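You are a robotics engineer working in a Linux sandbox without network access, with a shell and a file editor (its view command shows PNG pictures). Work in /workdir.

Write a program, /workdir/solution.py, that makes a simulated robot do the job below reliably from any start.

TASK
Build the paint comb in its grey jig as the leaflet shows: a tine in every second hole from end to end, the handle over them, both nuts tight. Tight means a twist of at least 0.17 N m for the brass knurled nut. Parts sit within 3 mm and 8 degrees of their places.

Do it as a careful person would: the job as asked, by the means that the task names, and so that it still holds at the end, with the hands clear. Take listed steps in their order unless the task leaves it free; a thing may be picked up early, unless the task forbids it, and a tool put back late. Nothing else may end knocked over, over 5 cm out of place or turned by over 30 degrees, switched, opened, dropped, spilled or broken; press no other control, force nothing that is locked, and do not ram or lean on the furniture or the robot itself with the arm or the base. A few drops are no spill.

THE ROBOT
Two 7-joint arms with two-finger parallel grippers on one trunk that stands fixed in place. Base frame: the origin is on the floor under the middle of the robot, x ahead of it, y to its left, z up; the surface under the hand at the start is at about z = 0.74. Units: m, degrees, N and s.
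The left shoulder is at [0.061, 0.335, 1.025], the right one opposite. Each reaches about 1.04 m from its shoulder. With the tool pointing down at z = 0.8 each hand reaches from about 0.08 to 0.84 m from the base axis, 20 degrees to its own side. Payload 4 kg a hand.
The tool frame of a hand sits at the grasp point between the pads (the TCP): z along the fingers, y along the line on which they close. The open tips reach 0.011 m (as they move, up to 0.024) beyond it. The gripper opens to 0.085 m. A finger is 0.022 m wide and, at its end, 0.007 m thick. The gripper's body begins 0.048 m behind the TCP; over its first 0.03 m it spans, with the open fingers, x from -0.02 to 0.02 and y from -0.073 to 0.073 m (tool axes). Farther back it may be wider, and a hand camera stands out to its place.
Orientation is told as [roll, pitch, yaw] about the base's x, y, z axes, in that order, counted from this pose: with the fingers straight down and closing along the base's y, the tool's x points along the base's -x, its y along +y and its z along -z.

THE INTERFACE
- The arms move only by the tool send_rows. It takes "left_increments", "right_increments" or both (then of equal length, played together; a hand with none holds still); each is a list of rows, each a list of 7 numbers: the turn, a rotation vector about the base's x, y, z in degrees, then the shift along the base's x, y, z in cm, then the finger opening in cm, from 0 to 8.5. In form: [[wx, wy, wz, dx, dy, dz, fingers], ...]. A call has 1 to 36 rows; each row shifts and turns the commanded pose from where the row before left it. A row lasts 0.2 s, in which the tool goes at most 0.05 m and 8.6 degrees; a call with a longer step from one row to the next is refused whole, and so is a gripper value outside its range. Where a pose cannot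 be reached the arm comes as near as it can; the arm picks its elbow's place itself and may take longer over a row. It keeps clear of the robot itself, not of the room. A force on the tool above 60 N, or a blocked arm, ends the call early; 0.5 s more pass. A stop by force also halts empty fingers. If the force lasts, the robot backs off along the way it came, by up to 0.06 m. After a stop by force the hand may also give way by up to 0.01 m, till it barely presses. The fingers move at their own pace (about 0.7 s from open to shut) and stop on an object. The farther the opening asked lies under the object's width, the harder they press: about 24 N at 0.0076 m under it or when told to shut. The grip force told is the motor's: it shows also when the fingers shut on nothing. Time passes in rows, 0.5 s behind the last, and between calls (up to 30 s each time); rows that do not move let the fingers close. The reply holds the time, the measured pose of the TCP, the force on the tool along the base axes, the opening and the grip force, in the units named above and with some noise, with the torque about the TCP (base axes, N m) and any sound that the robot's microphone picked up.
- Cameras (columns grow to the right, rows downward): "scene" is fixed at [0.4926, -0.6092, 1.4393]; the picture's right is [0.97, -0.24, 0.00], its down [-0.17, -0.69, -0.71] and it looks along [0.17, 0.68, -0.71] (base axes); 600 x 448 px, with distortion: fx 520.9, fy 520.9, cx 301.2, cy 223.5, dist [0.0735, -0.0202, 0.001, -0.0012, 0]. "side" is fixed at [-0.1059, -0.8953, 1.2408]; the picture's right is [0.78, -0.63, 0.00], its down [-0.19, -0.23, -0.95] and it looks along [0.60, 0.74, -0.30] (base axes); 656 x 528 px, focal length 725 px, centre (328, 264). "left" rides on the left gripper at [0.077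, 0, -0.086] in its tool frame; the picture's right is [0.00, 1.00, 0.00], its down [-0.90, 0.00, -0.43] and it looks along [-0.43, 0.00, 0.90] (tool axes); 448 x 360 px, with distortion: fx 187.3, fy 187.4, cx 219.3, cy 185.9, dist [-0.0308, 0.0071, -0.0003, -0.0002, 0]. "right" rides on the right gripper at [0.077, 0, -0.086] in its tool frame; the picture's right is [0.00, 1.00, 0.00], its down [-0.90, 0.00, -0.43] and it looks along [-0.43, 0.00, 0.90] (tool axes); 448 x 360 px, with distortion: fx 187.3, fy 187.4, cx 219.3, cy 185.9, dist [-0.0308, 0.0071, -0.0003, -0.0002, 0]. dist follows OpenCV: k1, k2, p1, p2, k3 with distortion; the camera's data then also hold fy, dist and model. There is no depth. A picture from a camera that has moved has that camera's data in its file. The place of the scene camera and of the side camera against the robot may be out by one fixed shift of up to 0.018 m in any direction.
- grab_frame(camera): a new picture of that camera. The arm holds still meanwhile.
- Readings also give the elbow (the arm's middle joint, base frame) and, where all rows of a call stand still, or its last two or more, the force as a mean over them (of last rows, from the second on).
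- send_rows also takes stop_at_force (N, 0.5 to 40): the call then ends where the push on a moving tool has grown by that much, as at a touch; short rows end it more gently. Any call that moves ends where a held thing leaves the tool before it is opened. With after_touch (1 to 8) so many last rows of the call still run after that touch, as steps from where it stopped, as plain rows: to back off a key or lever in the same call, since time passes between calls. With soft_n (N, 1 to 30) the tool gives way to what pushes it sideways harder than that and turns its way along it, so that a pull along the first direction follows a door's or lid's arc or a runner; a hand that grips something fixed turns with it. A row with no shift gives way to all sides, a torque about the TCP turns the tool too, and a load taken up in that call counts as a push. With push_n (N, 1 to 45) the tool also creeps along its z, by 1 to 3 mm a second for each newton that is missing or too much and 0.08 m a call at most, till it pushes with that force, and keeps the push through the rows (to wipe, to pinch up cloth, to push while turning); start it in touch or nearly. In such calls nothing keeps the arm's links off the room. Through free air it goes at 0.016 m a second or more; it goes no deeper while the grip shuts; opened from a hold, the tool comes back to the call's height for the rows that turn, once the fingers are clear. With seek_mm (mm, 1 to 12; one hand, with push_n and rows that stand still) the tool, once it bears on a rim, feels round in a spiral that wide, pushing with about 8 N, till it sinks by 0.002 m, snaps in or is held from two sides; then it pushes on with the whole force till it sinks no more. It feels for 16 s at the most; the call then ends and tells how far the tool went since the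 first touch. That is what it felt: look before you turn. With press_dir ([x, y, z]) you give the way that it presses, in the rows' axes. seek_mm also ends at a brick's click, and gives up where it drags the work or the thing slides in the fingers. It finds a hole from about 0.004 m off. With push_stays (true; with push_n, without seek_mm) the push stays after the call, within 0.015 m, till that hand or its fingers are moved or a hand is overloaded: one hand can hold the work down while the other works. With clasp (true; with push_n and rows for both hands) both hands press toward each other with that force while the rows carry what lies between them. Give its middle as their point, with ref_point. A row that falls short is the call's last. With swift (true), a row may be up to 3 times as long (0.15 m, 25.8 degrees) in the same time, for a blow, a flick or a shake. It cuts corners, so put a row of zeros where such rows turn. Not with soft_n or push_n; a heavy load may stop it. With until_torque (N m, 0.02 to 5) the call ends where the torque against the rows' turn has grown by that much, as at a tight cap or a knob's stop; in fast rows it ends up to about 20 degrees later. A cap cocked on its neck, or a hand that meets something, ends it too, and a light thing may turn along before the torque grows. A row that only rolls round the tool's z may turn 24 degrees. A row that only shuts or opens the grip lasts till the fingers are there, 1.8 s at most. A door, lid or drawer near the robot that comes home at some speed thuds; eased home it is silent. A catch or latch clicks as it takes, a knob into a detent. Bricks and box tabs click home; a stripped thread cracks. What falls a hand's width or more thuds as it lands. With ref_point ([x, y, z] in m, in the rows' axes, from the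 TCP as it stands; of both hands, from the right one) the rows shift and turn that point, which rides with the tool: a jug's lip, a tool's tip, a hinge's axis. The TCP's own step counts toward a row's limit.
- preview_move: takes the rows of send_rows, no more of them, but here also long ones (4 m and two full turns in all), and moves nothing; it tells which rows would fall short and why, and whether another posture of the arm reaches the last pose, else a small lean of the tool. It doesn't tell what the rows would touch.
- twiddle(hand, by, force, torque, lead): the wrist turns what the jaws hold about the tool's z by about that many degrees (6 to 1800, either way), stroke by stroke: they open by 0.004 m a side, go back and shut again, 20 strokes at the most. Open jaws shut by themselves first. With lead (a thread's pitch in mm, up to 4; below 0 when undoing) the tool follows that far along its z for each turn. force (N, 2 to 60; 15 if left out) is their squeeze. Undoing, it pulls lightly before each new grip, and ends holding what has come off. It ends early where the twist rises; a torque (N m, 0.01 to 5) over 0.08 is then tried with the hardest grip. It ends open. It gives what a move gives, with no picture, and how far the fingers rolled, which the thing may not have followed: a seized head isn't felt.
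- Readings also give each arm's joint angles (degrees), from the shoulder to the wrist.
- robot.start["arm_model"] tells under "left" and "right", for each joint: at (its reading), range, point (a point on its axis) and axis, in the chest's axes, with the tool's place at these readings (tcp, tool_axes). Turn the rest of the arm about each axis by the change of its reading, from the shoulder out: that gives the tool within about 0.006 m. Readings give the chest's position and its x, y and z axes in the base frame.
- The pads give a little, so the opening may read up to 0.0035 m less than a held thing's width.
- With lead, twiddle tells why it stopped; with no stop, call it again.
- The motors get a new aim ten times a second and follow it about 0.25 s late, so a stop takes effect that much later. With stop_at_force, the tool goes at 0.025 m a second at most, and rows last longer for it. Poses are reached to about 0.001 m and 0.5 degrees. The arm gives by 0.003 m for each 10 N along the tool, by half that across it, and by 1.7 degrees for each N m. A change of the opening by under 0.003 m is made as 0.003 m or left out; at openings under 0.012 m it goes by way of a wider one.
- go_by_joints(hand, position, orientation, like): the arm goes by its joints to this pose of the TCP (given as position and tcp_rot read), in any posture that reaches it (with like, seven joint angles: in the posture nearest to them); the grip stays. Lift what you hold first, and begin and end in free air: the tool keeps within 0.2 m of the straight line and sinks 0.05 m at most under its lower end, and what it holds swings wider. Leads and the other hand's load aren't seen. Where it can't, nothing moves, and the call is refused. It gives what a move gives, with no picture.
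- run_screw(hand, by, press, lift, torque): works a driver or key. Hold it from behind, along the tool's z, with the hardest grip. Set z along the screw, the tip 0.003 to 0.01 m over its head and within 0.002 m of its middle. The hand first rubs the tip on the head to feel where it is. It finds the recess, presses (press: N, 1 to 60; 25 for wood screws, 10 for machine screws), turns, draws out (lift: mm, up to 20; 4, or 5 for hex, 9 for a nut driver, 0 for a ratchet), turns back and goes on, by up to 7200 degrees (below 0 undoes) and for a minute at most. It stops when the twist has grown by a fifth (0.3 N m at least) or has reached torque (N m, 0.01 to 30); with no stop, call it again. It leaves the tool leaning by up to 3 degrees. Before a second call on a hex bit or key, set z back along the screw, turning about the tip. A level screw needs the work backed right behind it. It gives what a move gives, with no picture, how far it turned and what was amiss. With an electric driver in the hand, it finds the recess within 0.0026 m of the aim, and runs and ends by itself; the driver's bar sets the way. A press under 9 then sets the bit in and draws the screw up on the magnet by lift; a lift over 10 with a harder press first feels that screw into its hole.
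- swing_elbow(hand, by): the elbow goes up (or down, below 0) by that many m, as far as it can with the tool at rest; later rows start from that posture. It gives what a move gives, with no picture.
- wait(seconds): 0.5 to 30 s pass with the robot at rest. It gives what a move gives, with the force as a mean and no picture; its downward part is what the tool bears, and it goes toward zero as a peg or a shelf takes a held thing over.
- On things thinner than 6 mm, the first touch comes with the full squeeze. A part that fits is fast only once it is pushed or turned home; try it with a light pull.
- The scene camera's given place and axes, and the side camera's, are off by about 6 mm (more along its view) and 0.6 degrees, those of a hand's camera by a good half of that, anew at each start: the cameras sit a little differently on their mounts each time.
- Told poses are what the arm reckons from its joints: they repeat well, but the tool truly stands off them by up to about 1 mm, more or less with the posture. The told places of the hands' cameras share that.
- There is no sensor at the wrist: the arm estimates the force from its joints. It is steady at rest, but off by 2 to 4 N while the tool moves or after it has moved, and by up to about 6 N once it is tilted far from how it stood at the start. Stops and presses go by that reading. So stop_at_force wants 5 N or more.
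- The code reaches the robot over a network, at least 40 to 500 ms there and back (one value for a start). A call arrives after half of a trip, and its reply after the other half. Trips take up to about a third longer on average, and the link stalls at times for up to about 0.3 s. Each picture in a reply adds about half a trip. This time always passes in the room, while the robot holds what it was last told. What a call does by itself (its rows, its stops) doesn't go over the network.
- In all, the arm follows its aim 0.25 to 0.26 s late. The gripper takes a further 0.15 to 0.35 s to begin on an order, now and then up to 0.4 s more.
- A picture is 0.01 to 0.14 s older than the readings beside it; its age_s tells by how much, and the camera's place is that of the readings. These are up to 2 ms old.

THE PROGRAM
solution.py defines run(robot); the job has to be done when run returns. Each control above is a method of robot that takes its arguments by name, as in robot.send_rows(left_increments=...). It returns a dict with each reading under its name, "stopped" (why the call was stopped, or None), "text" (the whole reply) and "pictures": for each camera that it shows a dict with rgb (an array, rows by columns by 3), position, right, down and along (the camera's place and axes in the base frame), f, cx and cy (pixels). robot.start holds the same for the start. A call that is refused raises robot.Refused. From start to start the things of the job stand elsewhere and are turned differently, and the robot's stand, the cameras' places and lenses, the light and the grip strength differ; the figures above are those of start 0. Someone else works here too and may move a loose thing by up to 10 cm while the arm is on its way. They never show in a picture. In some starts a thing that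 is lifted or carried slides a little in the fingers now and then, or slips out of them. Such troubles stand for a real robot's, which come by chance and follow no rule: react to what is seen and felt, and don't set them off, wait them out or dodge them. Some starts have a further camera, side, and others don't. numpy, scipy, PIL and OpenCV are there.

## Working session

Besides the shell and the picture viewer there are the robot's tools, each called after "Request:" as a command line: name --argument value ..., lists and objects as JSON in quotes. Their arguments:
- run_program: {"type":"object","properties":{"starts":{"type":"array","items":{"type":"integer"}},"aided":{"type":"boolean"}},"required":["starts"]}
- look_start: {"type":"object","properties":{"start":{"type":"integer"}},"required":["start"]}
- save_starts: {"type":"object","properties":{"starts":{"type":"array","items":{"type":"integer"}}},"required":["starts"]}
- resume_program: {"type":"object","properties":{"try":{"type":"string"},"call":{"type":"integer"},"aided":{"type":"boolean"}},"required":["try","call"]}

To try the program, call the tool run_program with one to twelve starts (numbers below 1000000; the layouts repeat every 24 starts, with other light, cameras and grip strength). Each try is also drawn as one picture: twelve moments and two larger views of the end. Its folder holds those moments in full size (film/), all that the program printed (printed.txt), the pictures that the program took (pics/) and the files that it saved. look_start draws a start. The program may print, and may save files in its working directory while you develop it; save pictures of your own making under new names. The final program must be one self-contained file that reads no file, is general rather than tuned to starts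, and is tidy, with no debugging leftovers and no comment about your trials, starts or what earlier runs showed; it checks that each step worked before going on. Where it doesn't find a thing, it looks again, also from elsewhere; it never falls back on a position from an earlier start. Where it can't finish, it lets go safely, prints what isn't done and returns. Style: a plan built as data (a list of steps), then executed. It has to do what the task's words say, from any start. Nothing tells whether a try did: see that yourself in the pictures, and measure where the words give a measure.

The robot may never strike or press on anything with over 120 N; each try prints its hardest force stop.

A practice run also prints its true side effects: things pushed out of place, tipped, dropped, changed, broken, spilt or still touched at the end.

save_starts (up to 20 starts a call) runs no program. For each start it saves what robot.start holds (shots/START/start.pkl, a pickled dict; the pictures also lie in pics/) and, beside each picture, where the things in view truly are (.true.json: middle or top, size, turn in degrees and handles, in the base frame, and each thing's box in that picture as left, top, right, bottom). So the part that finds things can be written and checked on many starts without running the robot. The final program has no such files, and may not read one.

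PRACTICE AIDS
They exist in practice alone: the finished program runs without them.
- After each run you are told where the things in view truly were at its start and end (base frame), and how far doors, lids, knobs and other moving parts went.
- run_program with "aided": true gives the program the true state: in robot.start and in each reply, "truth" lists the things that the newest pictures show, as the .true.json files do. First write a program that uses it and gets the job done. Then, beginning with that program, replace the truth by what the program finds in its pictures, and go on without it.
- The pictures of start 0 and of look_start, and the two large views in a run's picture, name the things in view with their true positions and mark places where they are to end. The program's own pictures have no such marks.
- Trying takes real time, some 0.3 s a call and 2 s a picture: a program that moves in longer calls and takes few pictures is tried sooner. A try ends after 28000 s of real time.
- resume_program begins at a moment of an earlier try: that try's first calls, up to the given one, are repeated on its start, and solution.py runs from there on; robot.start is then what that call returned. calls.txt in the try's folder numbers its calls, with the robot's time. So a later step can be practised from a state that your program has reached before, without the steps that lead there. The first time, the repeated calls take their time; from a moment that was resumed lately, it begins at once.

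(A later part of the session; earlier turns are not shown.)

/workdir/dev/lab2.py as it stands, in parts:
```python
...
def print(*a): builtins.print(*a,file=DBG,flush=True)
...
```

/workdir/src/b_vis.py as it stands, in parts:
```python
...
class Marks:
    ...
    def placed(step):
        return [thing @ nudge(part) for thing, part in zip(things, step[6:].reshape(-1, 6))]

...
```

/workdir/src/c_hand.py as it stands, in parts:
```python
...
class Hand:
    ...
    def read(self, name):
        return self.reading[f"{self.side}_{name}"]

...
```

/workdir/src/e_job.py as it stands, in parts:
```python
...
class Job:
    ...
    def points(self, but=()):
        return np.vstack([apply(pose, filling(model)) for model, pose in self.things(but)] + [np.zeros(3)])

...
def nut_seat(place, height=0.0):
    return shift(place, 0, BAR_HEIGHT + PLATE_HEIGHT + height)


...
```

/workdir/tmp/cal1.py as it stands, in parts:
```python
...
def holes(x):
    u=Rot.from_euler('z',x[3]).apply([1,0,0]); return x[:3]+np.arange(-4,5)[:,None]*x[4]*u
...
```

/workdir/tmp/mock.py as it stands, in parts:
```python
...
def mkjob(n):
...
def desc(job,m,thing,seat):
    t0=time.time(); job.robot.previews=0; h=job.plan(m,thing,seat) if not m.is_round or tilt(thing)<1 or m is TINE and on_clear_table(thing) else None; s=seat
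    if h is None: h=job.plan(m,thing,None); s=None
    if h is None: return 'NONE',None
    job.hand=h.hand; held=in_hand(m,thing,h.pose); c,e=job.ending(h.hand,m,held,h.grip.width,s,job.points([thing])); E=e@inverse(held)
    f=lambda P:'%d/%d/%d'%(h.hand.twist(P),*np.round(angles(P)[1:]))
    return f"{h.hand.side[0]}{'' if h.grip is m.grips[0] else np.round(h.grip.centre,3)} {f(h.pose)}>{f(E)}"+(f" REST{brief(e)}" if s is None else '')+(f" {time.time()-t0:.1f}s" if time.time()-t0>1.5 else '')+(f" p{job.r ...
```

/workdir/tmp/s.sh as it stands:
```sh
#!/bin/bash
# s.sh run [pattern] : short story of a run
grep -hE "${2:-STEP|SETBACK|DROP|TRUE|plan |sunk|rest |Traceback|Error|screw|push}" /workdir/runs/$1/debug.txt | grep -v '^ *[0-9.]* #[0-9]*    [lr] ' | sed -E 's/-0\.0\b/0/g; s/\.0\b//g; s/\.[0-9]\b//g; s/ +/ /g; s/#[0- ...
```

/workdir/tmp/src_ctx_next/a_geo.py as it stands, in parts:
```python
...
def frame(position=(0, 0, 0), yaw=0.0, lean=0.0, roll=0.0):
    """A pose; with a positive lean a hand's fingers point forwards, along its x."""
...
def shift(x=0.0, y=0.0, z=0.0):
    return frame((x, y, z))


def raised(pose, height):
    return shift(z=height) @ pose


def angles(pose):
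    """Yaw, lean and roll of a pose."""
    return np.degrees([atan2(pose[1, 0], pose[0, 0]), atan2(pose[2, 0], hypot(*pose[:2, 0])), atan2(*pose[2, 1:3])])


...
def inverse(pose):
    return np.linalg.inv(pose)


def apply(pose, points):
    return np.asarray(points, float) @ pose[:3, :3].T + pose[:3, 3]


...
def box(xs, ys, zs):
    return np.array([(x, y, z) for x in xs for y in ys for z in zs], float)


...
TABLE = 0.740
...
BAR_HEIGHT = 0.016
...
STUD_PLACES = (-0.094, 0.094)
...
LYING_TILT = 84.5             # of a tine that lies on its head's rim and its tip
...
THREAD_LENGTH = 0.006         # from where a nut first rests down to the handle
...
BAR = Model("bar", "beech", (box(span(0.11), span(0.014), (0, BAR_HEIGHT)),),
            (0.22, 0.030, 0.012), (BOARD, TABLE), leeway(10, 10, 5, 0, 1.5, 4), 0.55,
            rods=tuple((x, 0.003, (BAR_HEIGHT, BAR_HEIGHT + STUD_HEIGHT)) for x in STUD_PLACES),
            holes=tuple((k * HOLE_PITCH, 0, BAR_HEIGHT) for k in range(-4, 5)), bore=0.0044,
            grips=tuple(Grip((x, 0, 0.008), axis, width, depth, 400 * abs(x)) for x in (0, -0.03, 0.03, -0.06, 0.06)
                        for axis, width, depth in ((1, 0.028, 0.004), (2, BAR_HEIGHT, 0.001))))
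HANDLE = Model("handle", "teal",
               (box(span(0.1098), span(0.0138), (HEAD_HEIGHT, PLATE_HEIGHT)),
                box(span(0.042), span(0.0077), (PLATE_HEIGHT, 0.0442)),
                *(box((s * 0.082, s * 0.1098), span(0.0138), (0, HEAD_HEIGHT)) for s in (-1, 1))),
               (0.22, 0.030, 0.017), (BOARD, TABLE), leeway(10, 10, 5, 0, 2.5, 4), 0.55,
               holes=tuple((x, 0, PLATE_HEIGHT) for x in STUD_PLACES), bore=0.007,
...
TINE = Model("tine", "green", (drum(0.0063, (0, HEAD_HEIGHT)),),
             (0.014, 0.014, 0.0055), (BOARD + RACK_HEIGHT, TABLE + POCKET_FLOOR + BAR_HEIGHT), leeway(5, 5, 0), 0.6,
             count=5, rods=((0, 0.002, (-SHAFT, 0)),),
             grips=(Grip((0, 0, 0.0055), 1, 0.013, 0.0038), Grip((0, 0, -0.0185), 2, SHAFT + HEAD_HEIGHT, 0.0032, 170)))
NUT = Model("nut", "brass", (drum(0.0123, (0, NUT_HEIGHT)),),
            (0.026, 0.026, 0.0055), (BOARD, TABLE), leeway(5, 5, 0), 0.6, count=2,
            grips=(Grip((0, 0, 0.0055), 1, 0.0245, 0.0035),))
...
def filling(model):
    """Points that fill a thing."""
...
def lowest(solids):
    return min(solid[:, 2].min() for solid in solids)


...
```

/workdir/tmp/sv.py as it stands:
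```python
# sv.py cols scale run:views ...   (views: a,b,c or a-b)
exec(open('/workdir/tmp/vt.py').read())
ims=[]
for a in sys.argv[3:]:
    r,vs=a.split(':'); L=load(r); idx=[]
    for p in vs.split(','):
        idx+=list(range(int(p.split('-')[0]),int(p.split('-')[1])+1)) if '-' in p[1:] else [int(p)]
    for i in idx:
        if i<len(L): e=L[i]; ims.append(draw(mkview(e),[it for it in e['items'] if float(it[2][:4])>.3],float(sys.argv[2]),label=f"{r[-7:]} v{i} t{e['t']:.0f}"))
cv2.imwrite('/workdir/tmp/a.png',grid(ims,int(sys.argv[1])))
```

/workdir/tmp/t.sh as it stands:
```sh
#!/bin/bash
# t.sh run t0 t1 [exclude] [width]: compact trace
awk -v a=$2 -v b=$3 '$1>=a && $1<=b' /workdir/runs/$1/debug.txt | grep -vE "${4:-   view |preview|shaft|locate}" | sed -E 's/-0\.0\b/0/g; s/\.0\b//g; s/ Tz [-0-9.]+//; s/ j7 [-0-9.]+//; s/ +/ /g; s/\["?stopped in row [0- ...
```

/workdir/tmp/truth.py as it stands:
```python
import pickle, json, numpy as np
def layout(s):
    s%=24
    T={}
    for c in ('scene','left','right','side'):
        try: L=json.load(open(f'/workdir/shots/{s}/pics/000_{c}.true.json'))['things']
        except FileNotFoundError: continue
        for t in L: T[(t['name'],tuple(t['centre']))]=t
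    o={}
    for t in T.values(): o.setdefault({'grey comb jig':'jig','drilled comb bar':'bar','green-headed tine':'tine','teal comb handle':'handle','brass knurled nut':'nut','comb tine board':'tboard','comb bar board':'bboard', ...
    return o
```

```bash
cd /workdir && tmp/t.sh 026_start3 370 387 "" 220; echo ...; tmp/t.sh 026_start3 544 576 "" 220
```

```text
 371.1 #218 l 20 (395.9 149.2 833.5|92.5 -50 0.3) e[-0.1 -0.8 0.5 0.5 0 0.3] F [2 -0 -1] w 0.0265 0.1 
 371.1 #219 sighted tine (399.7 54.4 746.3|92 -84.5 0) 1 off (-0.1 -0.1 -0.2|0 0 0)
 372.9 #220 l 4 (397.8 97.9 790.9|92.5 -50 0.3) e[-0.2 -0.1 0.9 0.5 0 0.3] F [0 0 -2] w 0.0265 0.1 
 375.3 #221 l 9 (399.7 70.5 767.1|92.5 -50 0.3) e[0.7 -0.5 0.1 0.5 0 0.3] F [-0.3, -1.7, 0] w 0.0265 0.1 6 
 375.3 #222 sighted tine (399.7 54.6 746.3|92 -84.5 0) 0.9 off (0.2 0 0.2|0 0 0)
 377.1 #223 l 1 (399.7 70.6 767.4|92.5 -50 0.3) e[0.7 -0.4 0.4 0.5 0 0.3] F [-0 -1 -0] w 0.0129 31.2 
 378.4 #224 l 3 (399.4 70.5 802.1|92.5 -50 0.3) e[0.4 -0.5 0.1 0.5 0 0.3] F [0 -0 -3] w 0.0129 30.7 
 381.8 #225 l 21 (561 57.8 920.8|42 -0.6 0) e[-113 8.8 32.8 35.5 -35.1 0] F [0.8, -0.9, 0] w 0.0129 31.1 
 381.8 #226 held tine (0 -0.1 0|0 0 0) 0.66 abs (5.9 -0.1 -25.8|0 -34.5 0)
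 381.8 #226 work (624.2 43.8 792|6.9 0 0) 0.99 1 (0.4 0.4 0|0.2 0 0)
 383 #227 l 8 (563.5 58.6 920.4|41.9 -0.1 -0.2) e[-110.5 8.6 39.4 34.9 -34.6 -0.2] F [0 -2 0] w 0.0129 31.4 
 383.8 #228 l 8 (565.8 60.5 920|41.9 0.3 -0.4) e[-108.2 10.5 39 34.9 -34.2 -0.4] F [0.9, -3, 0] w 0.0129 31 
 384.7 #229 l 8 (567.5 60.8 920.1|41.4 0.8 -0.6) e[-106.5 10.8 39.1 34.4 -33.7 -0.6] F [1 -2 -0] w 0.0129 31.3 
 384.7 #229 SETBACK put a tine into hole 9 the left arm fell short
 385.8 #230 l 10 (569.3 61.3 921.1|41.4 1.2 -0.8) e[-104.7 11.3 33.1 34.4 -33.3 -0.8] F [0 -2 -0] w 0.0129 31.9 
 385.8 #231 held tine (-0.4 0.1 0.6|0 0 0) 0.7 abs (5.9 0.1 -25|0 -34.5 0)
 385.8 #231 work (624 43.7 792|6.9 0 0) 0.96 1 (-0.2 -0.1 0|0 0 0)
 387 #232 l 6 (571.1 61.8 920|41.1 1.5 -1) e[-102.9 11.8 39 34.1 -33 -1] F [-0.3, -1, 0] w 0.0129 31.6 
 387 #232 DROP tine row 3 (576.3 65.8 894.4|40.4 -33 -1.2)
 387 #232 SETBACK put a tine into hole 9 the tine slipped out of the fingers
...
 544.7 #328 l 13 (533.2 425.1 890.2|62 -1.1 -0.4) e[-0.8 1.1 0.2 0 -1.1 -0.4] F [2 -0 1] w 0.0851 0 
 544.7 #329 stock handle [(568.4 484.6 745.5|-133.5 2.8 0)] 
 544.7 #329 TRUE handle err [ 0. -1. -0.] tilt 3 3 w (-1.7 445.2 -24.4|-140.3 2.8 0)
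 544.7 #329 plan handle (568.4 484.6 745.5|-133.5 2.8 0) 3 (left, (569.4 485.7 793.1|-133.5 0 0), (0, 0, 0.0316))
 550.9 #330 l 25 (568.7 486.9 870.1|-133.7 0.1 -0.3) e[-0.3 0.9 0.1 -0.2 0.1 -0.3] F [1 -1 1] w 0.032 0.1 
 550.9 #331 sighted handle (568.4 484.5 745.7|-133.3 2.8 0) 1 off (0.1 0.1 0.2|0.2 0 0)
 552.6 #332 l 4 (568.3 486.8 828.1|-133.7 0.2 -0.3) e[-0.7 0.8 0.1 -0.2 0.2 -0.3] F [-0.39, -2, 1.85] w 0.032 0.1 
 553.9 #333 l 3 (568.8 485.7 828.3|-133.7 0.1 -0.3) e[-0.2 -0.3 0.3 -0.2 0.1 -0.3] F [-0 -1 2] w 0.032 0 
 556.4 #334 l 9 (569.2 485.6 793.4|-133.7 0.1 -0.3) e[0.2 -0.4 0.4 -0.2 0.1 -0.3] F [1, 0.2, 1.7] w 0.032 0.2 6 
 556.4 #335 sighted handle (568.6 484.5 745.4|-133.2 2.8 0) 1 off (-0.2 0.1 -0.3|0.1 0 0)
 557.9 #336 l 1 (569.2 485.6 793.4|-133.7 0.2 -0.3) e[0.2 -0.4 0.4 -0.2 0.2 -0.3] F [1 0 1] w 0.0179 32.3 
 559.2 #337 l 3 (568.5 486.3 828.9|-133.7 0.1 -0.3) e[-0.5 0.3 0.9 -0.2 0.1 -0.3] F [0.2, -1.6, -2] w 0.0179 32.6 
 563.4 #338 l 15 (618.5 84.9 917.3|-172.8 -2.3 -0.3) e[0.5 1.9 0.3 0.2 0.2 -0.3] F [0 -0 -1] w 0.0179 32 
 563.4 #339 held handle (-0.2 0.9 0.7|0.4 -0.7 0) 0.99 abs (0.8 0.9 -47.3|0.4 1.9 0)
 563.4 #339 work (624.5 42.7 792|7.1 0 0) 0.94 0.92 (0.8 -0.9 0|0.3 0 0)
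 564.6 #340 l 4 (618.5 84.9 917.4|-172.7 -2.3 -0.3) e[-5.5 40.9 23.4 0.8 -0.3 -0.3] F [0.1, -0.5, -2] w 0.0179 32.6 
 565.5 #341 l 4 (618.9 84 917.1|-172.7 -2.3 -0.3) e[-5.1 40 23.1 0.8 -0.3 -0.3] F [-0.1, -1, -1.6] w 0.0179 32.7 
 566.4 #342 l 4 (619.7 84.1 915.7|-172.7 -2.3 -0.3) e[-4.3 40.1 21.7 0.8 -0.3 -0.3] F [-0.4, -1, -1] w 0.0179 32.8 
 566.4 #342 SETBACK set the handle over the tines the left arm fell short
 567.7 #343 l 3 (618.4 83 915.9|-173.7 -1.9 0.2) e[-0.6 0 -0.1 -0.2 0.1 0.2] F [0.57, 0, -0.51] w 0.0179 32.4 
 567.7 #344 held handle (-0.1 -0.3 -0.6|-0.1 0.3 0) 1 abs (0.7 0.6 -47.9|0.3 2.2 0)
 567.7 #344 work (624.4 43.1 792|7 0 0) 0.9 0.81 (0 0.4 0|0 0 0)
 568.9 #345 l 4 (619.3 80.4 914.6|-173.7 -1.9 0.2) e[-3.7 36.4 19.6 -0.2 0.1 0.2] F [2 -0 -1] w 0.0179 33 
 569.8 #346 l 4 (619.2 80.3 914.6|-173.7 -1.9 0.2) e[-3.8 36.3 19.6 -0.2 0.1 0.2] F [2 -0 -1] w 0.0179 32.1 
 570.6 #347 l 4 (619.6 79.5 913.5|-173.2 -2 0.7) e[-3.4 35.5 18.5 0.3 0 0.7] F [0.1, 0, -1] w 0.0179 32.8 
 570.6 #347 SETBACK set the handle over the tines the left arm fell short
 571.9 #348 l 3 (617.6 83.4 918|-173.7 -1.9 0.2) e[-0.4 0.4 1 -0.2 0.1 0.2] F [0 -1 0] w 0.0179 32.8 
 571.9 #349 held handle (-0.3 0.1 0|0 0 0) 1 abs (0.4 0.7 -47.9|0.3 2.2 0)
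 571.9 #349 work (624.4 42.9 792|7 0 0) 0.91 0.88 (0 -0.1 0|0 0 0)
 573.1 #350 l 4 (618.5 81.4 916.9|-173.7 -1.9 0.2) e[-4.5 37.4 21.9 -0.2 0.1 0.2] F [-0 -0 1] w 0.0179 32.8 
 574 #351 l 4 (618.4 81.7 915.8|-173.7 -1.9 0.2) e[-4.6 37.7 20.8 -0.2 0.1 0.2] F [1 -0 0] w 0.0179 32.4 
 574.9 #352 l 4 (618.9 80.6 915.7|-173.7 -1.8 0.2) e[-4.1 36.6 20.7 -0.2 0.2 0.2] F [1 -0 -0] w 0.0179 32.8 
 574.9 #352 SETBACK set the handle over the tines the left arm fell short
```

```bash
cd /workdir && ls runs/026_start3/film; tmp/t.sh 026_start3 340 371 "" 200; echo ...; tmp/t.sh 026_start3 483 544 "   view |preview|shaft|locate|held|work|aim|sighted" 160
```

```text
00_0s.png
01_24s.png
02_68s.png
03_93s.png
04_138s.png
05_181s.png
06_254s.png
07_319s.png
08_444s.png
09_551s.png
10_717s.png
11_789s.png
 342.1 #189 r 9 (727 -155 826.6|-164.9 -5 -0.2) e[0 0 0.6 0.1 0 -0.2] F [0 1 2] w 0.0276 0.1 6 
 342.1 #190 sighted tine (728.9 -154.7 799|-165 0 0) 1 off (-0.1 -0.1 0|0 0 0)
 343.8 #191 r 1 (727 -155 827.1|-164.9 -5.1 -0.2) e[0 0 1.1 0.1 -0.1 -0.2] F [0 1 2] w 0.0124 31.8 
 345.5 #192 r 5 (727 -155.4 883.2|-164.9 -5.1 -0.2) e[0 -0.4 1.2 0.1 -0.1 -0.2] F [-0 1 -0] w 0.0124 31.1 
 348.4 #193 r 11 (657.7 46.6 898.1|-142.8 -5.1 -0.3) e[-0.3 0.6 0.1 0.2 -0.1 -0.3] F [-0 1 -0] w 0.0124 31.7 
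 348.4 #194 held tine (0 0.6 0.8|0 0 0) 0.87 abs (0.6 0.6 -27.4|0 5.1 0)
 348.4 #194 work (623.9 43.7 792|6.7 0 0) 0.92 1 (-0.3 0.6 0|-0.2 0 0)
 350 #195 r 3 (657.1 47 891.7|-143.3 -5.1 -0.3) e[0.1 0 0.7 0.2 -0.1 -0.3] F [0 1 1] w 0.0124 31.9 
 350 #195 aim tine 0 off (-0.2 0.1 43.6|0 0 -0.3)
 352.3 #196 r 8 (656.9 46.6 879.7|-143.3 -5.1 -0.3) e[-0.1 -0.4 0.7 0.2 -0.1 -0.3] F [-0 1 1] w 0.0124 31.4 6 
 354.6 #197 r 8 (657.1 46.5 848.3|-143.3 -5.1 -0.3) e[0.1 -0.5 0.3 0.2 -0.1 -0.3] F [-0 1 1] w 0.0124 32.2 8 
 354.6 #197 sunk tine 0.2
 355.4 #198 r 1 (657.1 46.9 849.9|-143.3 -5.1 -0.3) e[0.1 0.9 0.9 0.2 -0.1 0.2] F [-1 1 1] w 0.0124 31.6 
 356.7 #199 r 1 (657.1 47 849.9|-143.3 -5.1 -0.2) e[0.1 1 0.9 0.2 -0.1 0.3] F [-1 1 1] w 0.0205 0.1 
 357.8 #200 r 2 (656.8 46.8 880.3|-143.3 -5.2 -0.3) e[-0.2 0.8 1.3 0.2 -0.2 0.2] F [-0 1 -0] w 0.0205 0.1 
 359.1 #201 r 3 (659.1 48.9 900.9|-143.2 -5.2 0.4) e[0.1 0.9 0.9 0.3 -0.2 0.4] F [-0 1 1] w 0.0205 0 
 359.1 #202 work (623.8 43.3 792|6.7 0 0) 0.89 1 (-0.1 -0.3 0|0.1 0 0)
 359.1 #202 sits tine (0.4 0 0|0 0 0) 1
 359.1 #202 STEP 8 put a tine into hole 9
 359.1 #202 TRUE tine err [ 1. -1. 0.] tilt 85 84 w (-220.9 42.9 -45.2|-94.7 84.5 0)
 364 #204 r 18 (409.5 -479.2 1020.1|161.9 -0.1 0.1) e[-0.5 0.8 0.1 0.4 -0.1 0.1] F [-0 2 1] w 0.0205 0.1 
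 364 #217 plan tine (399.7 54.6 746.3|-88 84.5 0) 74.5 (left, (399.1 71.3 767.4|92 -50 0), (0, 0, 0.0055))
...
 483.5 #286 l 13 (402.7 109.7 890.1|-86.2 -0.8 -0.6) e[-0.3 1.7 0.1 -0.2 -0.8 -0.6] F [0 -0 2] w 0.0851 0.1 
 483.5 #287 stock tine [(406.2 74.8 746.3|93 84.5 0)] 
 483.5 #287 TRUE tine err [ 1. 0. -1.] tilt 84 84 w (-212.9 51.5 -45.2|86.1 84.5 0)
 488.4 #288 l 13 (409.2 481.7 1020.7|-37.7 -0.6 -0.6) e[-0.8 1.7 0.7 -0.2 -0.6 -0.6] F [1 -1 0] w 0.0851 0 
 488.4 #296 plan tine (406.2 74.8 746.3|93 84.5 0) 75.4 (right, (407.1 58.1 767.4|-87 -50 0), (0, 0, 0.0055))
 494.6 #297 r 20 (410.9 -20 833.4|-87.5 -50.1 -0.3) e[-0.1 0 0.4 -0.5 -0.1 -0.3] F [0 0 1] w 0.0276 0.1 
 496.3 #299 r 4 (409.5 32.7 790.1|-87.5 -50.1 -0.3) e[0.5 -0.3 0.1 -0.5 -0.1 -0.3] F [0 0 1] w 0.0276 0 
 498.8 #300 r 9 (407.7 59.4 766.8|-87.5 -50.1 -0.3) e[0.7 0.4 -0.2 -0.5 -0.1 -0.3] F [-0 0 2] w 0.0276 0.1 6 
 500.6 #302 r 1 (407.7 59.1 766.9|-87.5 -50.1 -0.3) e[0.7 0.1 -0.1 -0.5 -0.1 -0.3] F [-0 0 2] w 0.0131 32.2 
 501.8 #303 r 3 (407.4 58.9 802.3|-87.6 -50.1 -0.4) e[0.4 -0.1 0.3 -0.6 -0.1 -0.4] F [0.3, 1, 0.7] w 0.0131 32.3 
 506.6 #304 r 20 (675.1 54.6 887.5|-8.4 34.3 0) e[0.1 -0.4 -0.5 -0.4 -0.2 0] F [-1 0 0] w 0.0131 31.9 
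 508.2 #306 r 3 (675.1 54.3 881.1|-8.4 34.2 0.1) e[0.1 -0.7 0.1 0.1 -0.3 0.1] F [-1 1 1] w 0.0131 31.6 
 510.5 #307 r 8 (676.1 54.7 874.2|-8.5 34.6 0.1) e[1.1 -0.3 5.2 0 0.1 0.1] F [-2 0 6] w 0.0131 32.6 6 
 510.5 #307 sunk tine 35.8
 511.4 #308 r 1 (675.8 54.4 874.2|-8.5 34.5 0.2) e[0.8 -0.6 1.2 0 0 0.2] F [-0 2 3] w 0.0129 32.2 
 512.7 #309 r 3 (672.9 55 878.1|-8.4 34.2 0.1) e[-0.1 0 0.1 0.1 -0.3 0.1] F [-1 1 -0] w 0.0129 32.1 
 514.5 #310 r 6 (673.2 54.9 869|-8.8 34.2 0.2) e[0.2 -0.1 0 -0.3 -0.3 0.2] F [-1 1 0] w 0.0129 31.1 6 
 516.8 #311 r 8 (673.5 54.8 837.2|-8.8 34.2 0.1) e[0.5 -0.2 -0.8 -0.3 -0.3 0.1] F [-1 0 2] w 0.0129 31.8 8 
 516.8 #311 sunk tine -1
 517.7 #312 r 1 (673.6 55 838.8|-8.9 34.2 0.2) e[0.6 0 0.8 0.1 0.2 0.2] F [-1.6, 0, 1] w 0.0129 31.7 
 519 #313 r 1 (673.6 54.9 838.9|-8.9 34.2 0.2) e[0.6 -0.1 0.9 0.1 0.2 0.2] F [-1 0 1] w 0.0216 0.1 
 520 #314 r 2 (673.4 54.5 869.5|-8.9 34.2 0.2) e[0.4 -0.5 1.5 0.1 0.2 0.2] F [-1 0 -0] w 0.0216 0 
 521.5 #315 r 4 (694.5 51.4 900.8|-8.9 34.2 0.2) e[0.5 -0.6 0.8 0.1 0.2 0.2] F [-2 0 -1] w 0.0212 0.1 
 525.1 #317 r 13 (630.2 -6.5 950.8|-83.3 0.1 0.4) e[0.2 -0.5 0.8 0.2 0.1 0.4] F [-0 2 1] w 0.0216 0.1 
 527.4 #319 r 4 (653.2 26.6 900.4|-83.3 0.1 0.4) e[0.2 -0.4 0.4 0.2 0.1 0.4] F [0 1 -0] w 0.0212 0 
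 527.4 #320 sits tine (-0.7 0.5 0|0 0 0) 1
 527.4 #320 STEP 9 set the handle over the tines
 532 #321 r 18 (410 -480 1020.2|-137.3 0.3 0.4) e[0 0 0.2 0.2 0.3 0.4] F [0 1 1] w 0.0212 0 
 534.1 #322 l 7 (501.7 527.9 890.1|-28.2 -0.9 -0.5) e[-0.3 1.9 0.1 -0.2 -0.9 -0.5] F [0 -1 0] w 0.0851 0 
 537.6 #324 l 13 (603.5 558.4 890.5|-118.2 -0.6 -0.6) e[-0.5 1.4 0.5 -0.2 -0.6 -0.6] F [-0 -0 0] w 0.0851 0 
 541.2 #326 l 13 (635 455.7 890.2|151.9 -0.9 -0.5) e[0 0.7 0.2 -0.1 -0.9 -0.5] F [-0 0 0] w 0.0851 0.1 
```

View /workdir/runs/026_start3/film.png

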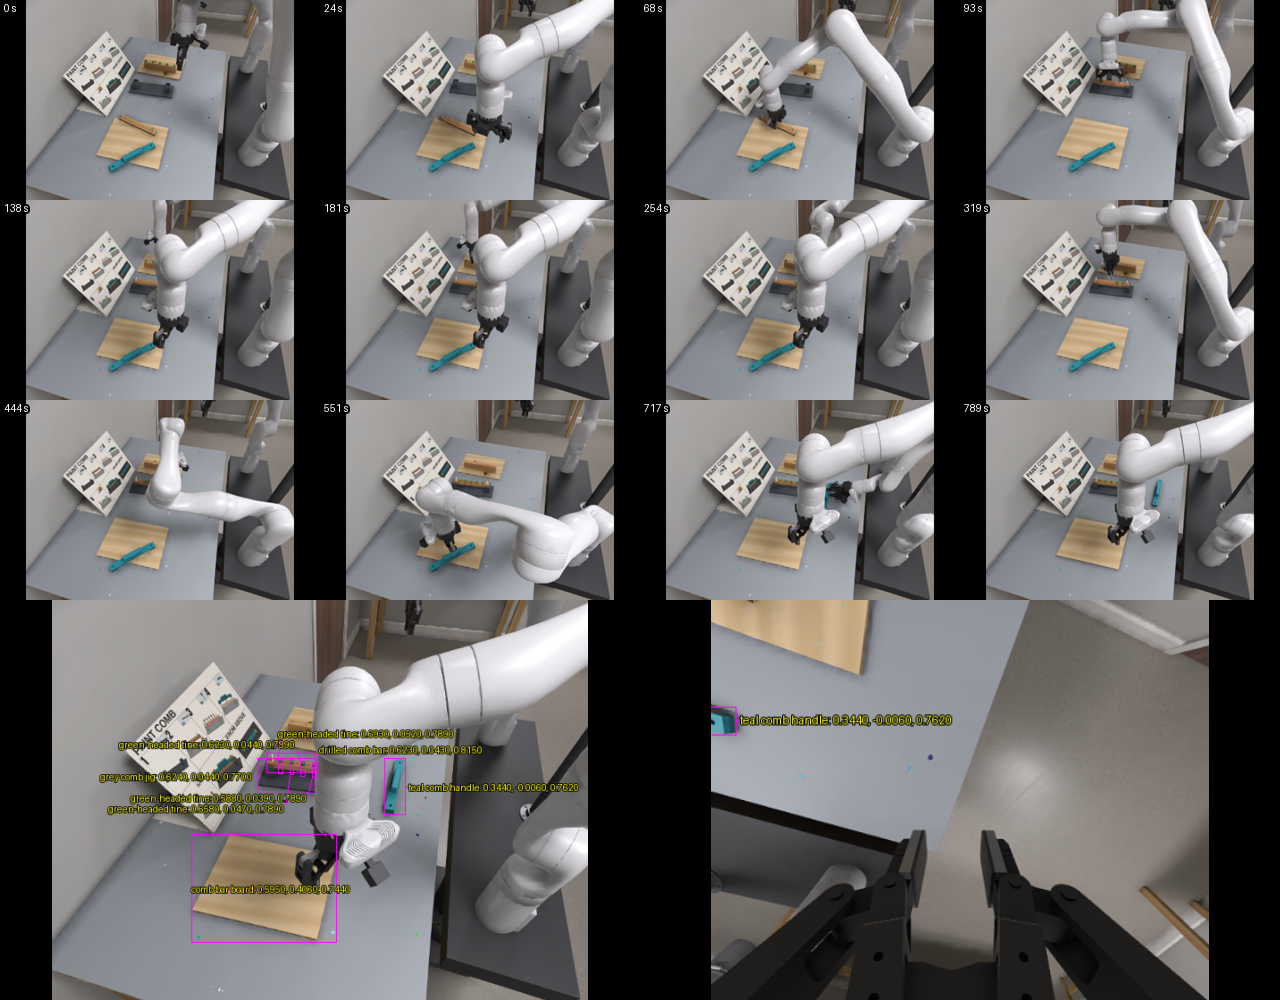

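```bash
cd /workdir && tmp/s.sh 026_start6 "STEP|SETBACK|DROP|TRUE|plan |sunk|rest |stock" | sed -n 12,75p | cut -c1-190
```

```text
 80 stock bar [(629 78 791|-148 -0 0)] 
 80 STEP 4 put a tine into hole 1
 80 TRUE tine err [0. 0. 1.] tilt 0 0 w (-166 -170 12|-32 0 0)
 80 plan tine (578 -154 799|0 0 0) 5 (right, (578 -154 825|-165 0 0))
 99 DROP tine row 7 (571 -14 903|-153 0 0)
 113 stock tine [(628 -154 799|0 0 0), (678 -154 799|0 0 0), (528 -155 799|0 0 0), (729 -153 799|0 0 0), (649 -76 746|45 84 0)] vague
 126 stock tine [(528 -155 799|0 0 0), (679 -154 799|0 0 0), (729 -154 799|0 0 0), (648 -76 746|46 84 0), (628 -154 799|0 0 0)] 
 126 plan tine (648 -76 746|46 84 0) relay 2 (right, (644 -80 767|-134 0 0))
 141 !! the fingers did not shut on the tine
 155 stock tine [(528 -155 799|0 0 0), (679 -154 799|0 0 0), (729 -154 799|0 0 0), (648 -76 746|44 84 0), (628 -154 799|0 0 0)] 
 160 plan tine (648 -76 746|44 84 0) relay 32 (right, (644 -80 767|-135 0 0))
 175 !! the fingers did not shut on the tine
 189 stock tine [(528 -155 799|0 0 0), (679 -154 799|0 0 0), (728 -154 799|0 0 0), (628 -154 799|0 0 0), (648 -76 746|44 84 0)] 
 194 plan tine (648 -76 746|44 84 0) relay 35 (left, (643 -82 769|44 15 0))
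 205 !! the fingers did not shut on the tine
 217 stock tine [(528 -155 799|0 0 0), (728 -153 799|0 0 0), (629 -153 799|0 0 0), (678 -153 799|0 0 0), (648 -76 746|45 84 0)] 
 217 plan tine (648 -76 746|45 84 0) relay 54 (right, (641 -83 770|-134 -30 0))
 237 !! the fingers did not shut on the tine
 253 stock tine [(528 -155 799|0 0 0), (679 -154 799|0 0 0), (729 -154 799|0 0 0), (628 -154 799|0 0 0), (648 -76 746|46 84 0)] 
 258 plan tine (648 -76 746|46 84 0) relay 62 (right, (644 -80 767|-134 0 0))
 273 !! the fingers did not shut on the tine
 287 stock tine [(528 -155 799|0 0 0), (678 -154 799|0 0 0), (728 -154 799|0 0 0), (628 -154 799|0 0 0)] 
 300 stock tine [(528 -155 799|0 0 0), (678 -154 799|0 0 0), (728 -154 799|0 0 0), (628 -154 799|0 0 0)] vague
 312 stock tine [(528 -155 799|0 0 0), (679 -154 799|0 0 0), (729 -154 799|0 0 0), (628 -154 799|0 0 0)] 
 326 stock tine [(528 -155 799|0 0 0), (729 -154 799|0 0 0), (628 -154 799|0 0 0), (678 -154 799|0 0 0)] vague
 339 stock tine [(528 -155 799|0 0 0), (678 -154 799|0 0 0), (728 -154 799|0 0 0), (628 -154 799|0 0 0)] 
 352 stock tine [(528 -155 799|0 0 0), (628 -154 799|0 0 0), (678 -154 799|0 0 0), (728 -154 799|0 0 0)] vague
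 365 stock tine [(528 -155 799|0 0 0), (679 -154 799|0 0 0), (729 -154 799|0 0 0), (628 -154 799|0 0 0)] 
 379 stock tine [(528 -155 799|0 0 0), (628 -154 799|0 0 0), (679 -154 799|0 0 0), (729 -154 799|0 0 0)] vague
 392 stock tine [(528 -155 799|0 0 0), (679 -154 799|0 0 0), (729 -154 799|0 0 0), (628 -154 799|0 0 0)] 
 410 stock tine [(528 -155 799|0 0 0), (679 -154 799|0 0 0), (729 -154 799|0 0 0), (628 -154 799|0 0 0)] 
 410 TRUE tine err [-0. -0. 1.] tilt 0 0 w (-209 -144 12|-32 0 0)
 410 plan tine (528 -155 799|0 0 0) 2 (left, (528 -155 825|120 0 0))
 429 sunk tine -0
 434 STEP 5 put a tine into hole 3
 434 TRUE tine err [1. 1. 1.] tilt 0 0 w (-123 -196 12|-32 0 0)
 434 plan tine (628 -154 799|0 0 0) 5 (right, (628 -154 825|-165 0 0))
 459 DROP tine row 0 (598 59 838|-147 0 0)
 474 stock tine [(679 -154 799|0 0 0), (729 -154 799|0 0 0), (599 59 808|0 0 0)] vague
 487 stock tine [(599 59 808|0 0 0), (678 -154 799|0 0 0), (728 -154 799|0 0 0)] 
 499 stock tine [(678 -154 799|0 0 0), (728 -154 799|0 0 0), (598 58 808|0 0 0)] vague
 511 stock tine [(598 58 808|0 0 0), (679 -154 799|0 0 0), (729 -154 799|0 0 0)] 
 524 stock tine [(598 58 808|0 0 0), (679 -154 799|0 0 0), (729 -154 799|0 0 0)] vague
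 537 stock tine [(598 58 808|0 0 0), (679 -154 799|0 0 0), (729 -154 799|0 0 0)] 
 554 stock tine [(598 58 808|0 0 0), (679 -154 799|0 0 0), (729 -154 799|0 0 0)] 
 567 stock tine [(598 58 808|0 0 0), (679 -154 799|0 0 0), (729 -154 799|0 0 0)] 
 583 stock tine [(729 -154 799|0 0 0), (678 -154 799|0 0 0), (598 58 808|0 0 0)] vague
 596 stock tine [(598 58 808|0 0 0), (679 -154 799|0 0 0), (728 -154 799|0 0 0)] 
 596 STEP 6 put a tine into hole 5
 596 TRUE tine err [1. 1. 1.] tilt 0 0 w (-81 -222 12|-32 0 0)
 596 plan tine (679 -154 799|0 0 0) 6 (right, (677 -154 826|-165 -5 0))
 618 sunk tine -1
 622 STEP 7 put a tine into hole 7
 622 TRUE tine err [1. 1. 1.] tilt 0 0 w (-37 -249 12|-32 0 0)
 622 plan tine (728 -154 799|0 0 0) 12 (right, (725 -155 827|-165 -10 0))
 641 sunk tine -0
 645 STEP 8 put a tine into hole 9
 659 stock tine [] vague
 671 stock tine [] 
 684 stock tine [] vague
 696 stock tine [] 
 713 stock tine [] 
 726 stock tine [] vague
 739 stock tine [] 
```

```bash
cd /workdir && tmp/s.sh 026_start1 "STEP|SETBACK|DROP|TRUE|plan |sunk|rest |stock" | tail -14 | cut -c1-190; echo; tmp/s.sh 026_start22 "STEP|SETBACK|DROP|TRUE|plan |sunk|rest |stock|TRUTH" 260| tail -16
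```

```text
 156 DROP tine row 4 (677 221 823|90 0 -0)
 170 stock tine [(677 221 808|0 0 0), (722 -96 799|0 0 0), (772 -95 799|0 0 0), (572 -100 799|0 0 0), (622 -99 799|0 0 0)] 
 170 STEP 5 put a tine into hole 3
 170 TRUE tine err [1. 1. 1.] tilt 0 0 w (247 42 12|89 0 0)
 170 plan tine (722 -96 799|0 0 0) 25 (left, (720 -95 827|150 -20 0))
 187 DROP tine row 4 (693 79 902|159 0 0)
 202 stock tine [(772 -95 799|0 0 0), (572 -100 799|0 0 0), (622 -99 799|0 0 0), (734 50 746|97 84 0)] 
 202 plan tine (734 50 746|97 84 0) relay inf None
 202 !! no hand can get at the tine
 217 stock tine [(772 -95 799|0 0 0), (572 -100 799|0 0 0), (622 -99 799|0 0 0), (735 49 746|98 84 0)] 
 217 plan tine (735 49 746|98 84 0) relay inf None
 217 !! no hand can get at the tine
 230 stock tine [(772 -95 799|0 0 0), (572 -100 799|0 0 0), (622 -99 799|0 0 0), (734 49 746|97 84 0)] 
 230 plan tine (734 49 746|97 84 0) relay inf None

 460 DROP handle row 13 (683 209 869|165 -0 -0)
 475 stock handle [(685 209 751|163 -0 0)] 
 475 TRUE handle err [ 0. -0. 0.] tilt 0 0 w (1 41 -18|178 -0 0)
 475 plan handle (685 209 751|163 -0 0) inf None
 475 plan handle (685 209 751|163 -0 0) relay inf None
 475 !! no hand can get at the handle
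 488 stock handle [(685 210 751|163 -0 0)] 
 488 TRUE handle err [-0. -0. 0.] tilt 0 0 w (1 41 -18|178 -0 0)
 488 plan handle (685 210 751|163 -0 0) inf None
 488 plan handle (685 210 751|163 -0 0) relay inf None
 488 !! no hand can get at the handle
 501 stock handle [(684 209 750|163 -0 0)] 
 501 TRUE handle err [-0. -0. -0.] tilt 0 0 w (1 41 -19|178 -0 0)
 501 plan handle (684 209 750|163 -0 0) inf None
 501 plan handle (684 209 750|163 -0 0) relay inf None
 501 TRUTH [(bar, [0.673, 0.171, 0.815], -15, 0), (tine, [0.606, 0.19, 0.789], -87, 0), (tine, [0.741, 0.153, 0.789], 90, 0), (tine, [0.639, 0.18, 0.789], -84, 0), (tine, [0.674, 0.171, 0.789], -94, 0), (tine, [0.707, 0.162, 0.789], -86, 0), (handle, [0.685, 0
```

```bash
cd /workdir && tmp/t.sh 026_start6 126 142 "preview|shaft|locate" 200; tmp/t.sh 026_start6 194 206 "preview|shaft|locate" 200
```

```text
 126.3 #72 r 13 (621.1 -146.6 890.5|68.9 0.3 0) e[-0.9 -0.6 0.5 -0.1 0.3 0] F [-0 2 0] w 0.0852 0 
 126.3 #73 view 29
 126.3 #73 stock tine [(528 -155 799|0 0 0), (679.2 -154.3 799|0 0 0), (729.1 -154 799|0 0 0), (648.5 -76.6 746.3|46 84.5 0), (628.9 -154.4 799|0 0 0)] 
 126.3 #73 plan tine (648.5 -76.6 746.3|46 84.5 0) relay 2.8 (right, (644.7 -80.5 767.8|-134 0 0), (0, 0, 0.0055))
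 133.1 #74 r 24 (643.8 -81.7 870.5|-134.2 0.1 -0.1) e[-1.2 -0.7 0.5 -0.2 0.1 -0.1] F [-1 -0 0] w 0.0276 0 
 133.1 #75 view 30
 133.1 #75 sighted tine (648.1 -77.2 746.3|-134 -84.5 0) 0.65 off (0.8 0.2 0|0 0 0)
 134.6 #76 r 4 (642.5 -82.3 803|-134.2 0.1 -0.1) e[-1.5 -1.3 0 -0.2 0.1 -0.1] F [0 -0 -0] w 0.0276 0 
 135.8 #77 r 3 (644.6 -80.5 803.4|-134.2 0.1 -0.1) e[0.6 0.5 0.4 -0.2 0.1 -0.1] F [-0 -0 -1] w 0.0276 0 
 138.4 #78 r 9 (645 -80.8 772.4|-134.2 0.1 -0.1) e[1 0.2 4.4 -0.2 0.1 -0.1] F [0 0 1] w 0.0276 0.1 6 STOP
 139.3 #79 r 2 (644.8 -80.6 772.3|-134.2 -0.1 0.2) e[0.8 0.4 4.3 -0.2 -0.1 0.2] F [1 0 5] w 0.0276 0.7 6 
 139.3 #80 view 31
 139.3 #80 sighted tine (647.7 -77.6 746.3|-134 -84.5 0) 0.9 off (0.5 -0.1 0|0 0 0)
 140.2 #81 r 1 (644.8 -80.6 772.3|-134.2 0 0.2) e[0.8 0.4 4.3 -0.2 0 0.2] F [1 0 5] w 0.0276 0.6 
 141.6 #82 r 4 (644.2 -80.8 818.5|-134.2 0.1 -0.1) e[0.2 0.2 0.5 -0.2 0.1 -0.1] F [-0 1 -0] w 0.0276 0.1 
 141.6 #82 SETBACK put a tine into hole 1 the fingers did not shut on the tine
 194.3 #110 r 14 (408.8 -481.2 1020.3|37.6 0.1 0.1) e[-1.2 -1.2 0.3 0.1 0.1 0.1] F [-0 -0 -0] w 0.0852 0.2 
 194.3 #110 plan tine (648.7 -76.8 746.3|44.5 84.5 0) relay 35.9 (left, (643.1 -82.3 769.8|44.5 15 0), (0, 0, 0.0055))
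 199 #111 l 20 (622.5 -98.9 867.7|44.5 15 -0.2) e[-0.5 0.1 0.7 0 0 -0.2] F [0 0 0] w 0.0272 0 
 199 #112 view 42
 199 #112 sighted tine (648.9 -76 746.3|44.5 84.5 0) 0.94 off (0.6 0.4 -0.2|0 0 0)
 200.5 #113 l 4 (636.5 -87.6 805.1|44.5 15 -0.2) e[-0.5 0.4 1.1 0 0 -0.2] F [-0 1 0] w 0.0272 0.1 
 202.9 #114 l 9 (643.3 -82.8 773.9|44.5 15 -0.4) e[0.3 -0.8 3.9 0 0 -0.4] F [-1 1 5] w 0.0272 0.1 6 
 202.9 #115 view 43
 202.9 #115 sighted tine (649.1 -75.8 746.3|44.5 84.5 0) 0.73 off (0.3 -0.1 -0.1|0 0 0)
 203.8 #116 l 1 (643.2 -82.8 773.9|44.5 15 -0.5) e[0.2 -0.8 3.9 0 0 -0.5] F [-1 1 5] w 0.0272 0.1 
 205.3 #117 l 4 (633.8 -90.6 818.6|44.5 15 -0.2) e[-0.2 0.4 0.6 0 0 -0.2] F [0 2 -0] w 0.0272 0 
 205.3 #117 SETBACK put a tine into hole 1 the fingers did not shut on the tine
```

```bash
cd /workdir && python tmp/sv.py 2 1.6 026_start6:29,30,31,43
```

```text
(no output)
```

View /workdir/tmp/a.png

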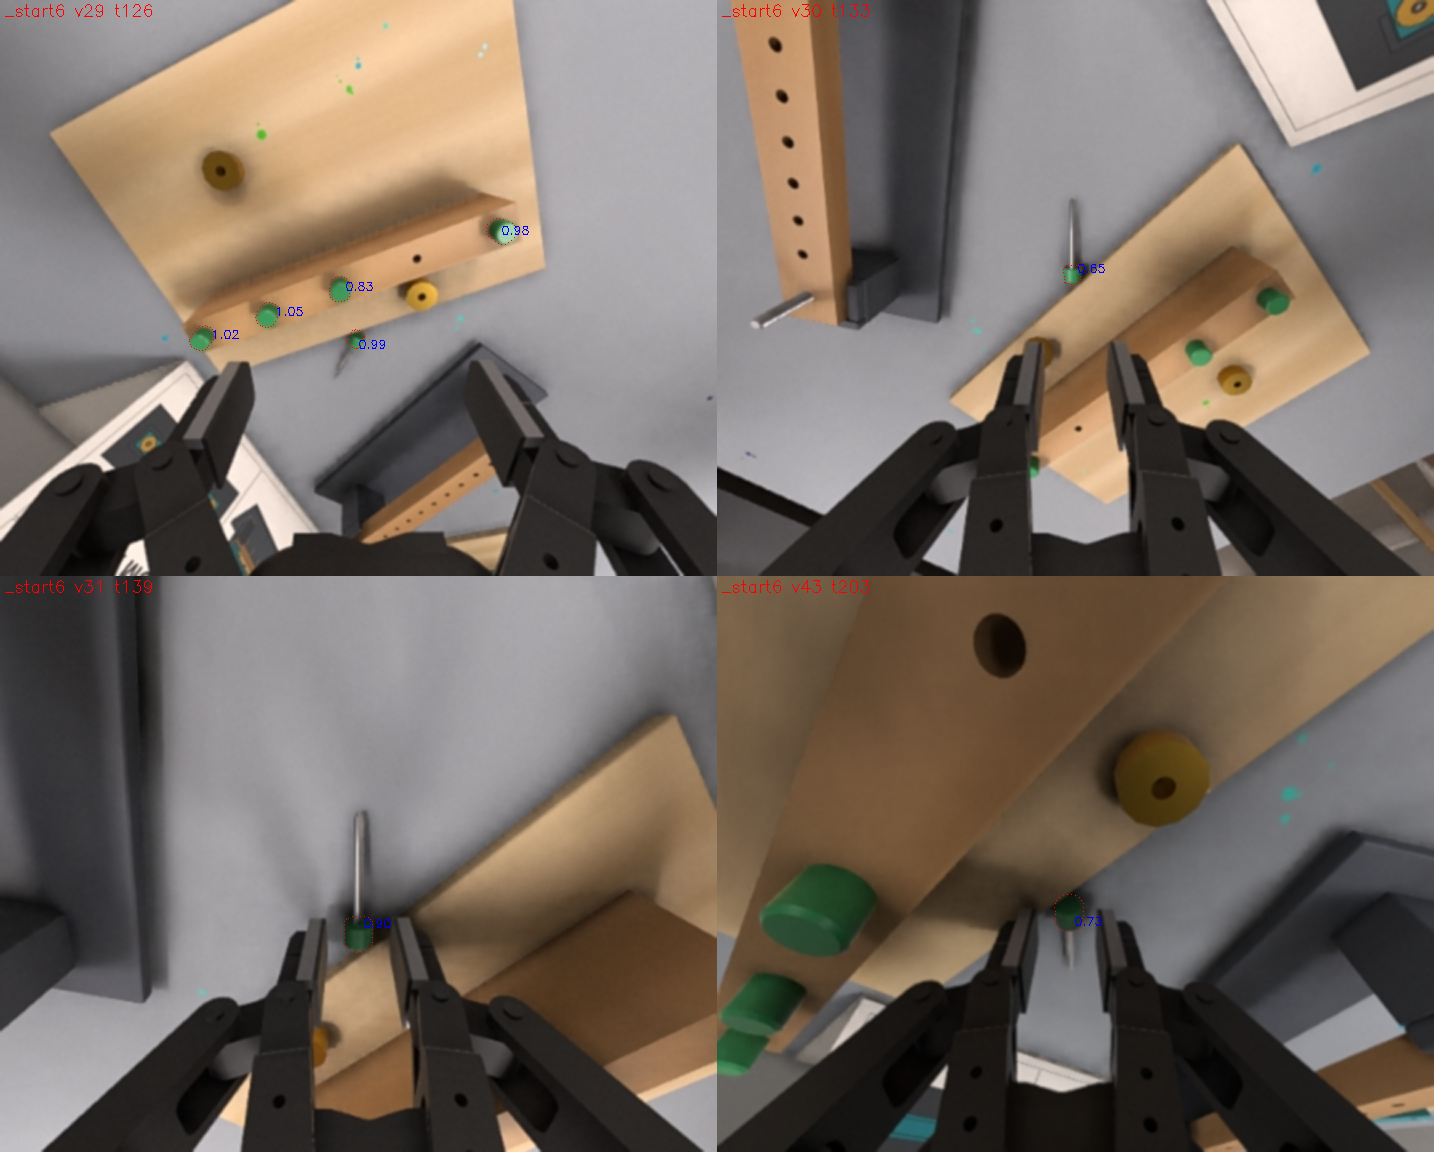

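```bash
cd /workdir && cat > tmp/p4.py <<'EOF'
# feasibility of parts lying near the jig: p4.py kind lo hi
exec(open('/workdir/tmp/mock.py').read())
def scene(kind,k):
    rg=np.random.default_rng(k); n=k%24; job=mkjob(n); model={'t':TINE,'n':NUT,'h':HANDLE,'b':BAR}[kind]
    if kind!='b': job.loose[BAR]=[]; job.fitted=[(BAR,shift())]
    h={'t':rg.integers(0,5),'b':0}.get(kind,5); job.fitted+=[(TINE,shift(*BAR.holes[2*i])) for i in range(h)]
    if kind in 'nh': job.loose[TINE]=[]
    if kind=='n': job.loose[HANDLE]=[]; job.fitted+=[(HANDLE,shift(z=BAR_HEIGHT))]
    seat={'t':shift(*BAR.holes[2*min(h,4)]),'n':nut_seat(STUD_PLACES[k%2],THREAD_LENGTH),'h':shift(z=BAR_HEIGHT),'b':shift()}[kind]
    job.loose[model]=[]; P=job.points(); tree=cKDTree(P[P[:,2]>.7505]); 
    plate=cKDTree(apply(job.work,box(np.arange(-.135,.136,.003),np.arange(-.05,.051,.0025),[0]))[:,:2])
    while True:
        p=rg.uniform(-1,1,2)*((.16,.09) if model.is_round else (.08,.11)); w=apply(job.work,(*p,0))
        if kind=='t': T=frame((w[0],w[1],0),rg.uniform(0,360),LYING_TILT)@shift(*-TINE.middle)
        elif kind=='n': T=frame((w[0],w[1],0))
        else: T=frame((w[0],w[1],0),angles(job.work)[0]+rg.normal()*12,0,rg.choice([0,0,90,-90] if kind=='b' else [0,0,100,-100,80,-80]))@shift(*-model.middle)
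        F=apply(T,filling(model)); d=plate.query(F[:,:2])[0]<.002; onp=abs(p[0])<.135 and abs(p[1])<.05
        if not onp and (d.any() if kind!='t' else d[F[:,2]<F[:,2].min()+.008].any()): continue
        T=raised(T,(.75 if onp else TABLE)-lowest(model.placed(T)))
        if tree.query(apply(T,filling(model)))[0].min()>.005 and w[0]<.82: break
    job.loose[model]=[T]; return job,model,T,seat,n
def one(k):
    job,model,T,seat,n=scene(sys.argv[1],k); o=inverse(job.work)@T; c=apply(o,model.middle); w=apply(T,model.middle)
    d,rest=desc(job,model,T,seat)
    return f'{k} L{n} ({w[0]:.2f},{w[1]:.2f}) | w({c[0]*1e3:.0f},{c[1]*1e3:.0f},{c[2]*1e3:.0f}) {np.round(angles(o)).astype(int)} | {d}'
if __name__=='__main__' and len(sys.argv)>3:
    R=Pool(2).map(one,range(int(sys.argv[2]),int(sys.argv[3])))
    print(sys.argv[1],'NONE',sum('NONE' in r for r in R),'of',len(R))
    if len(sys.argv)>4:
        for r in R:
            if sys.argv[4] in r: print(r)
EOF
for k in h b n t; do python tmp/p4.py $k 0 120; done; python tmp/p4.py h 0 120 NONE | head -50
```

```text
h NONE 26 of 120
b NONE 5 of 120
n NONE 14 of 120
t NONE 14 of 120
h NONE 26 of 120
4 L4 (0.77,0.15) | w(-45,42,-29) [  -2    0 -100] | NONE
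7 L7 (0.81,0.13) | w(-32,82,-39) [  1   0 100] | NONE
8 L8 (0.77,0.15) | w(78,-40,-20) [-4  0  0] | NONE
9 L9 (0.77,0.22) | w(35,91,-35) [ 5  0 80] | NONE
11 L11 (0.77,0.16) | w(-56,94,-39) [   7    0 -100] | NONE
23 L23 (0.80,0.23) | w(-78,72,-30) [1 0 0] | NONE
38 L14 (0.73,0.19) | w(-40,48,-29) [  2   0 100] | NONE
39 L15 (0.77,0.19) | w(-42,89,-35) [-7  0 80] | NONE
42 L18 (0.78,0.11) | w(-65,105,-35) [ 2  0 80] | NONE
48 L0 (0.59,0.01) | w(38,-43,-29) [ -5   0 100] | NONE
50 L2 (0.64,0.17) | w(-16,-38,-25) [  0   0 -80] | NONE
52 L4 (0.82,0.14) | w(-42,91,-30) [-10   0   0] | NONE
59 L11 (0.59,0.05) | w(52,-84,-39) [   0    0 -100] | NONE
77 L5 (0.75,0.09) | w(77,46,-25) [ -8   0 -80] | NONE
84 L12 (0.59,0.06) | w(39,-37,-29) [ -1   0 100] | NONE
85 L13 (0.58,0.09) | w(-40,-46,-25) [ 10   0 -80] | NONE
87 L15 (0.63,0.11) | w(37,-44,-29) [ -10    0 -100] | NONE
88 L16 (0.67,0.12) | w(33,41,-20) [5 0 0] | NONE
94 L22 (0.73,0.21) | w(46,49,-20) [2 0 0] | NONE
95 L23 (0.68,0.15) | w(-0,-47,-25) [ -1   0 -80] | NONE
96 L0 (0.55,0.10) | w(-50,-80,-39) [   4    0 -100] | NONE
99 L3 (0.59,-0.00) | w(-41,-42,-25) [ 3  0 80] | NONE
100 L4 (0.68,0.08) | w(15,-46,-25) [  7   0 -80] | NONE
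101 L5 (0.73,0.09) | w(51,37,-29) [ 16   0 100] | NONE
114 L18 (0.71,0.03) | w(17,32,-29) [ -5   0 100] | NONE
118 L22 (0.73,0.10) | w(70,-49,-25) [-24   0 -80] | NONE
```

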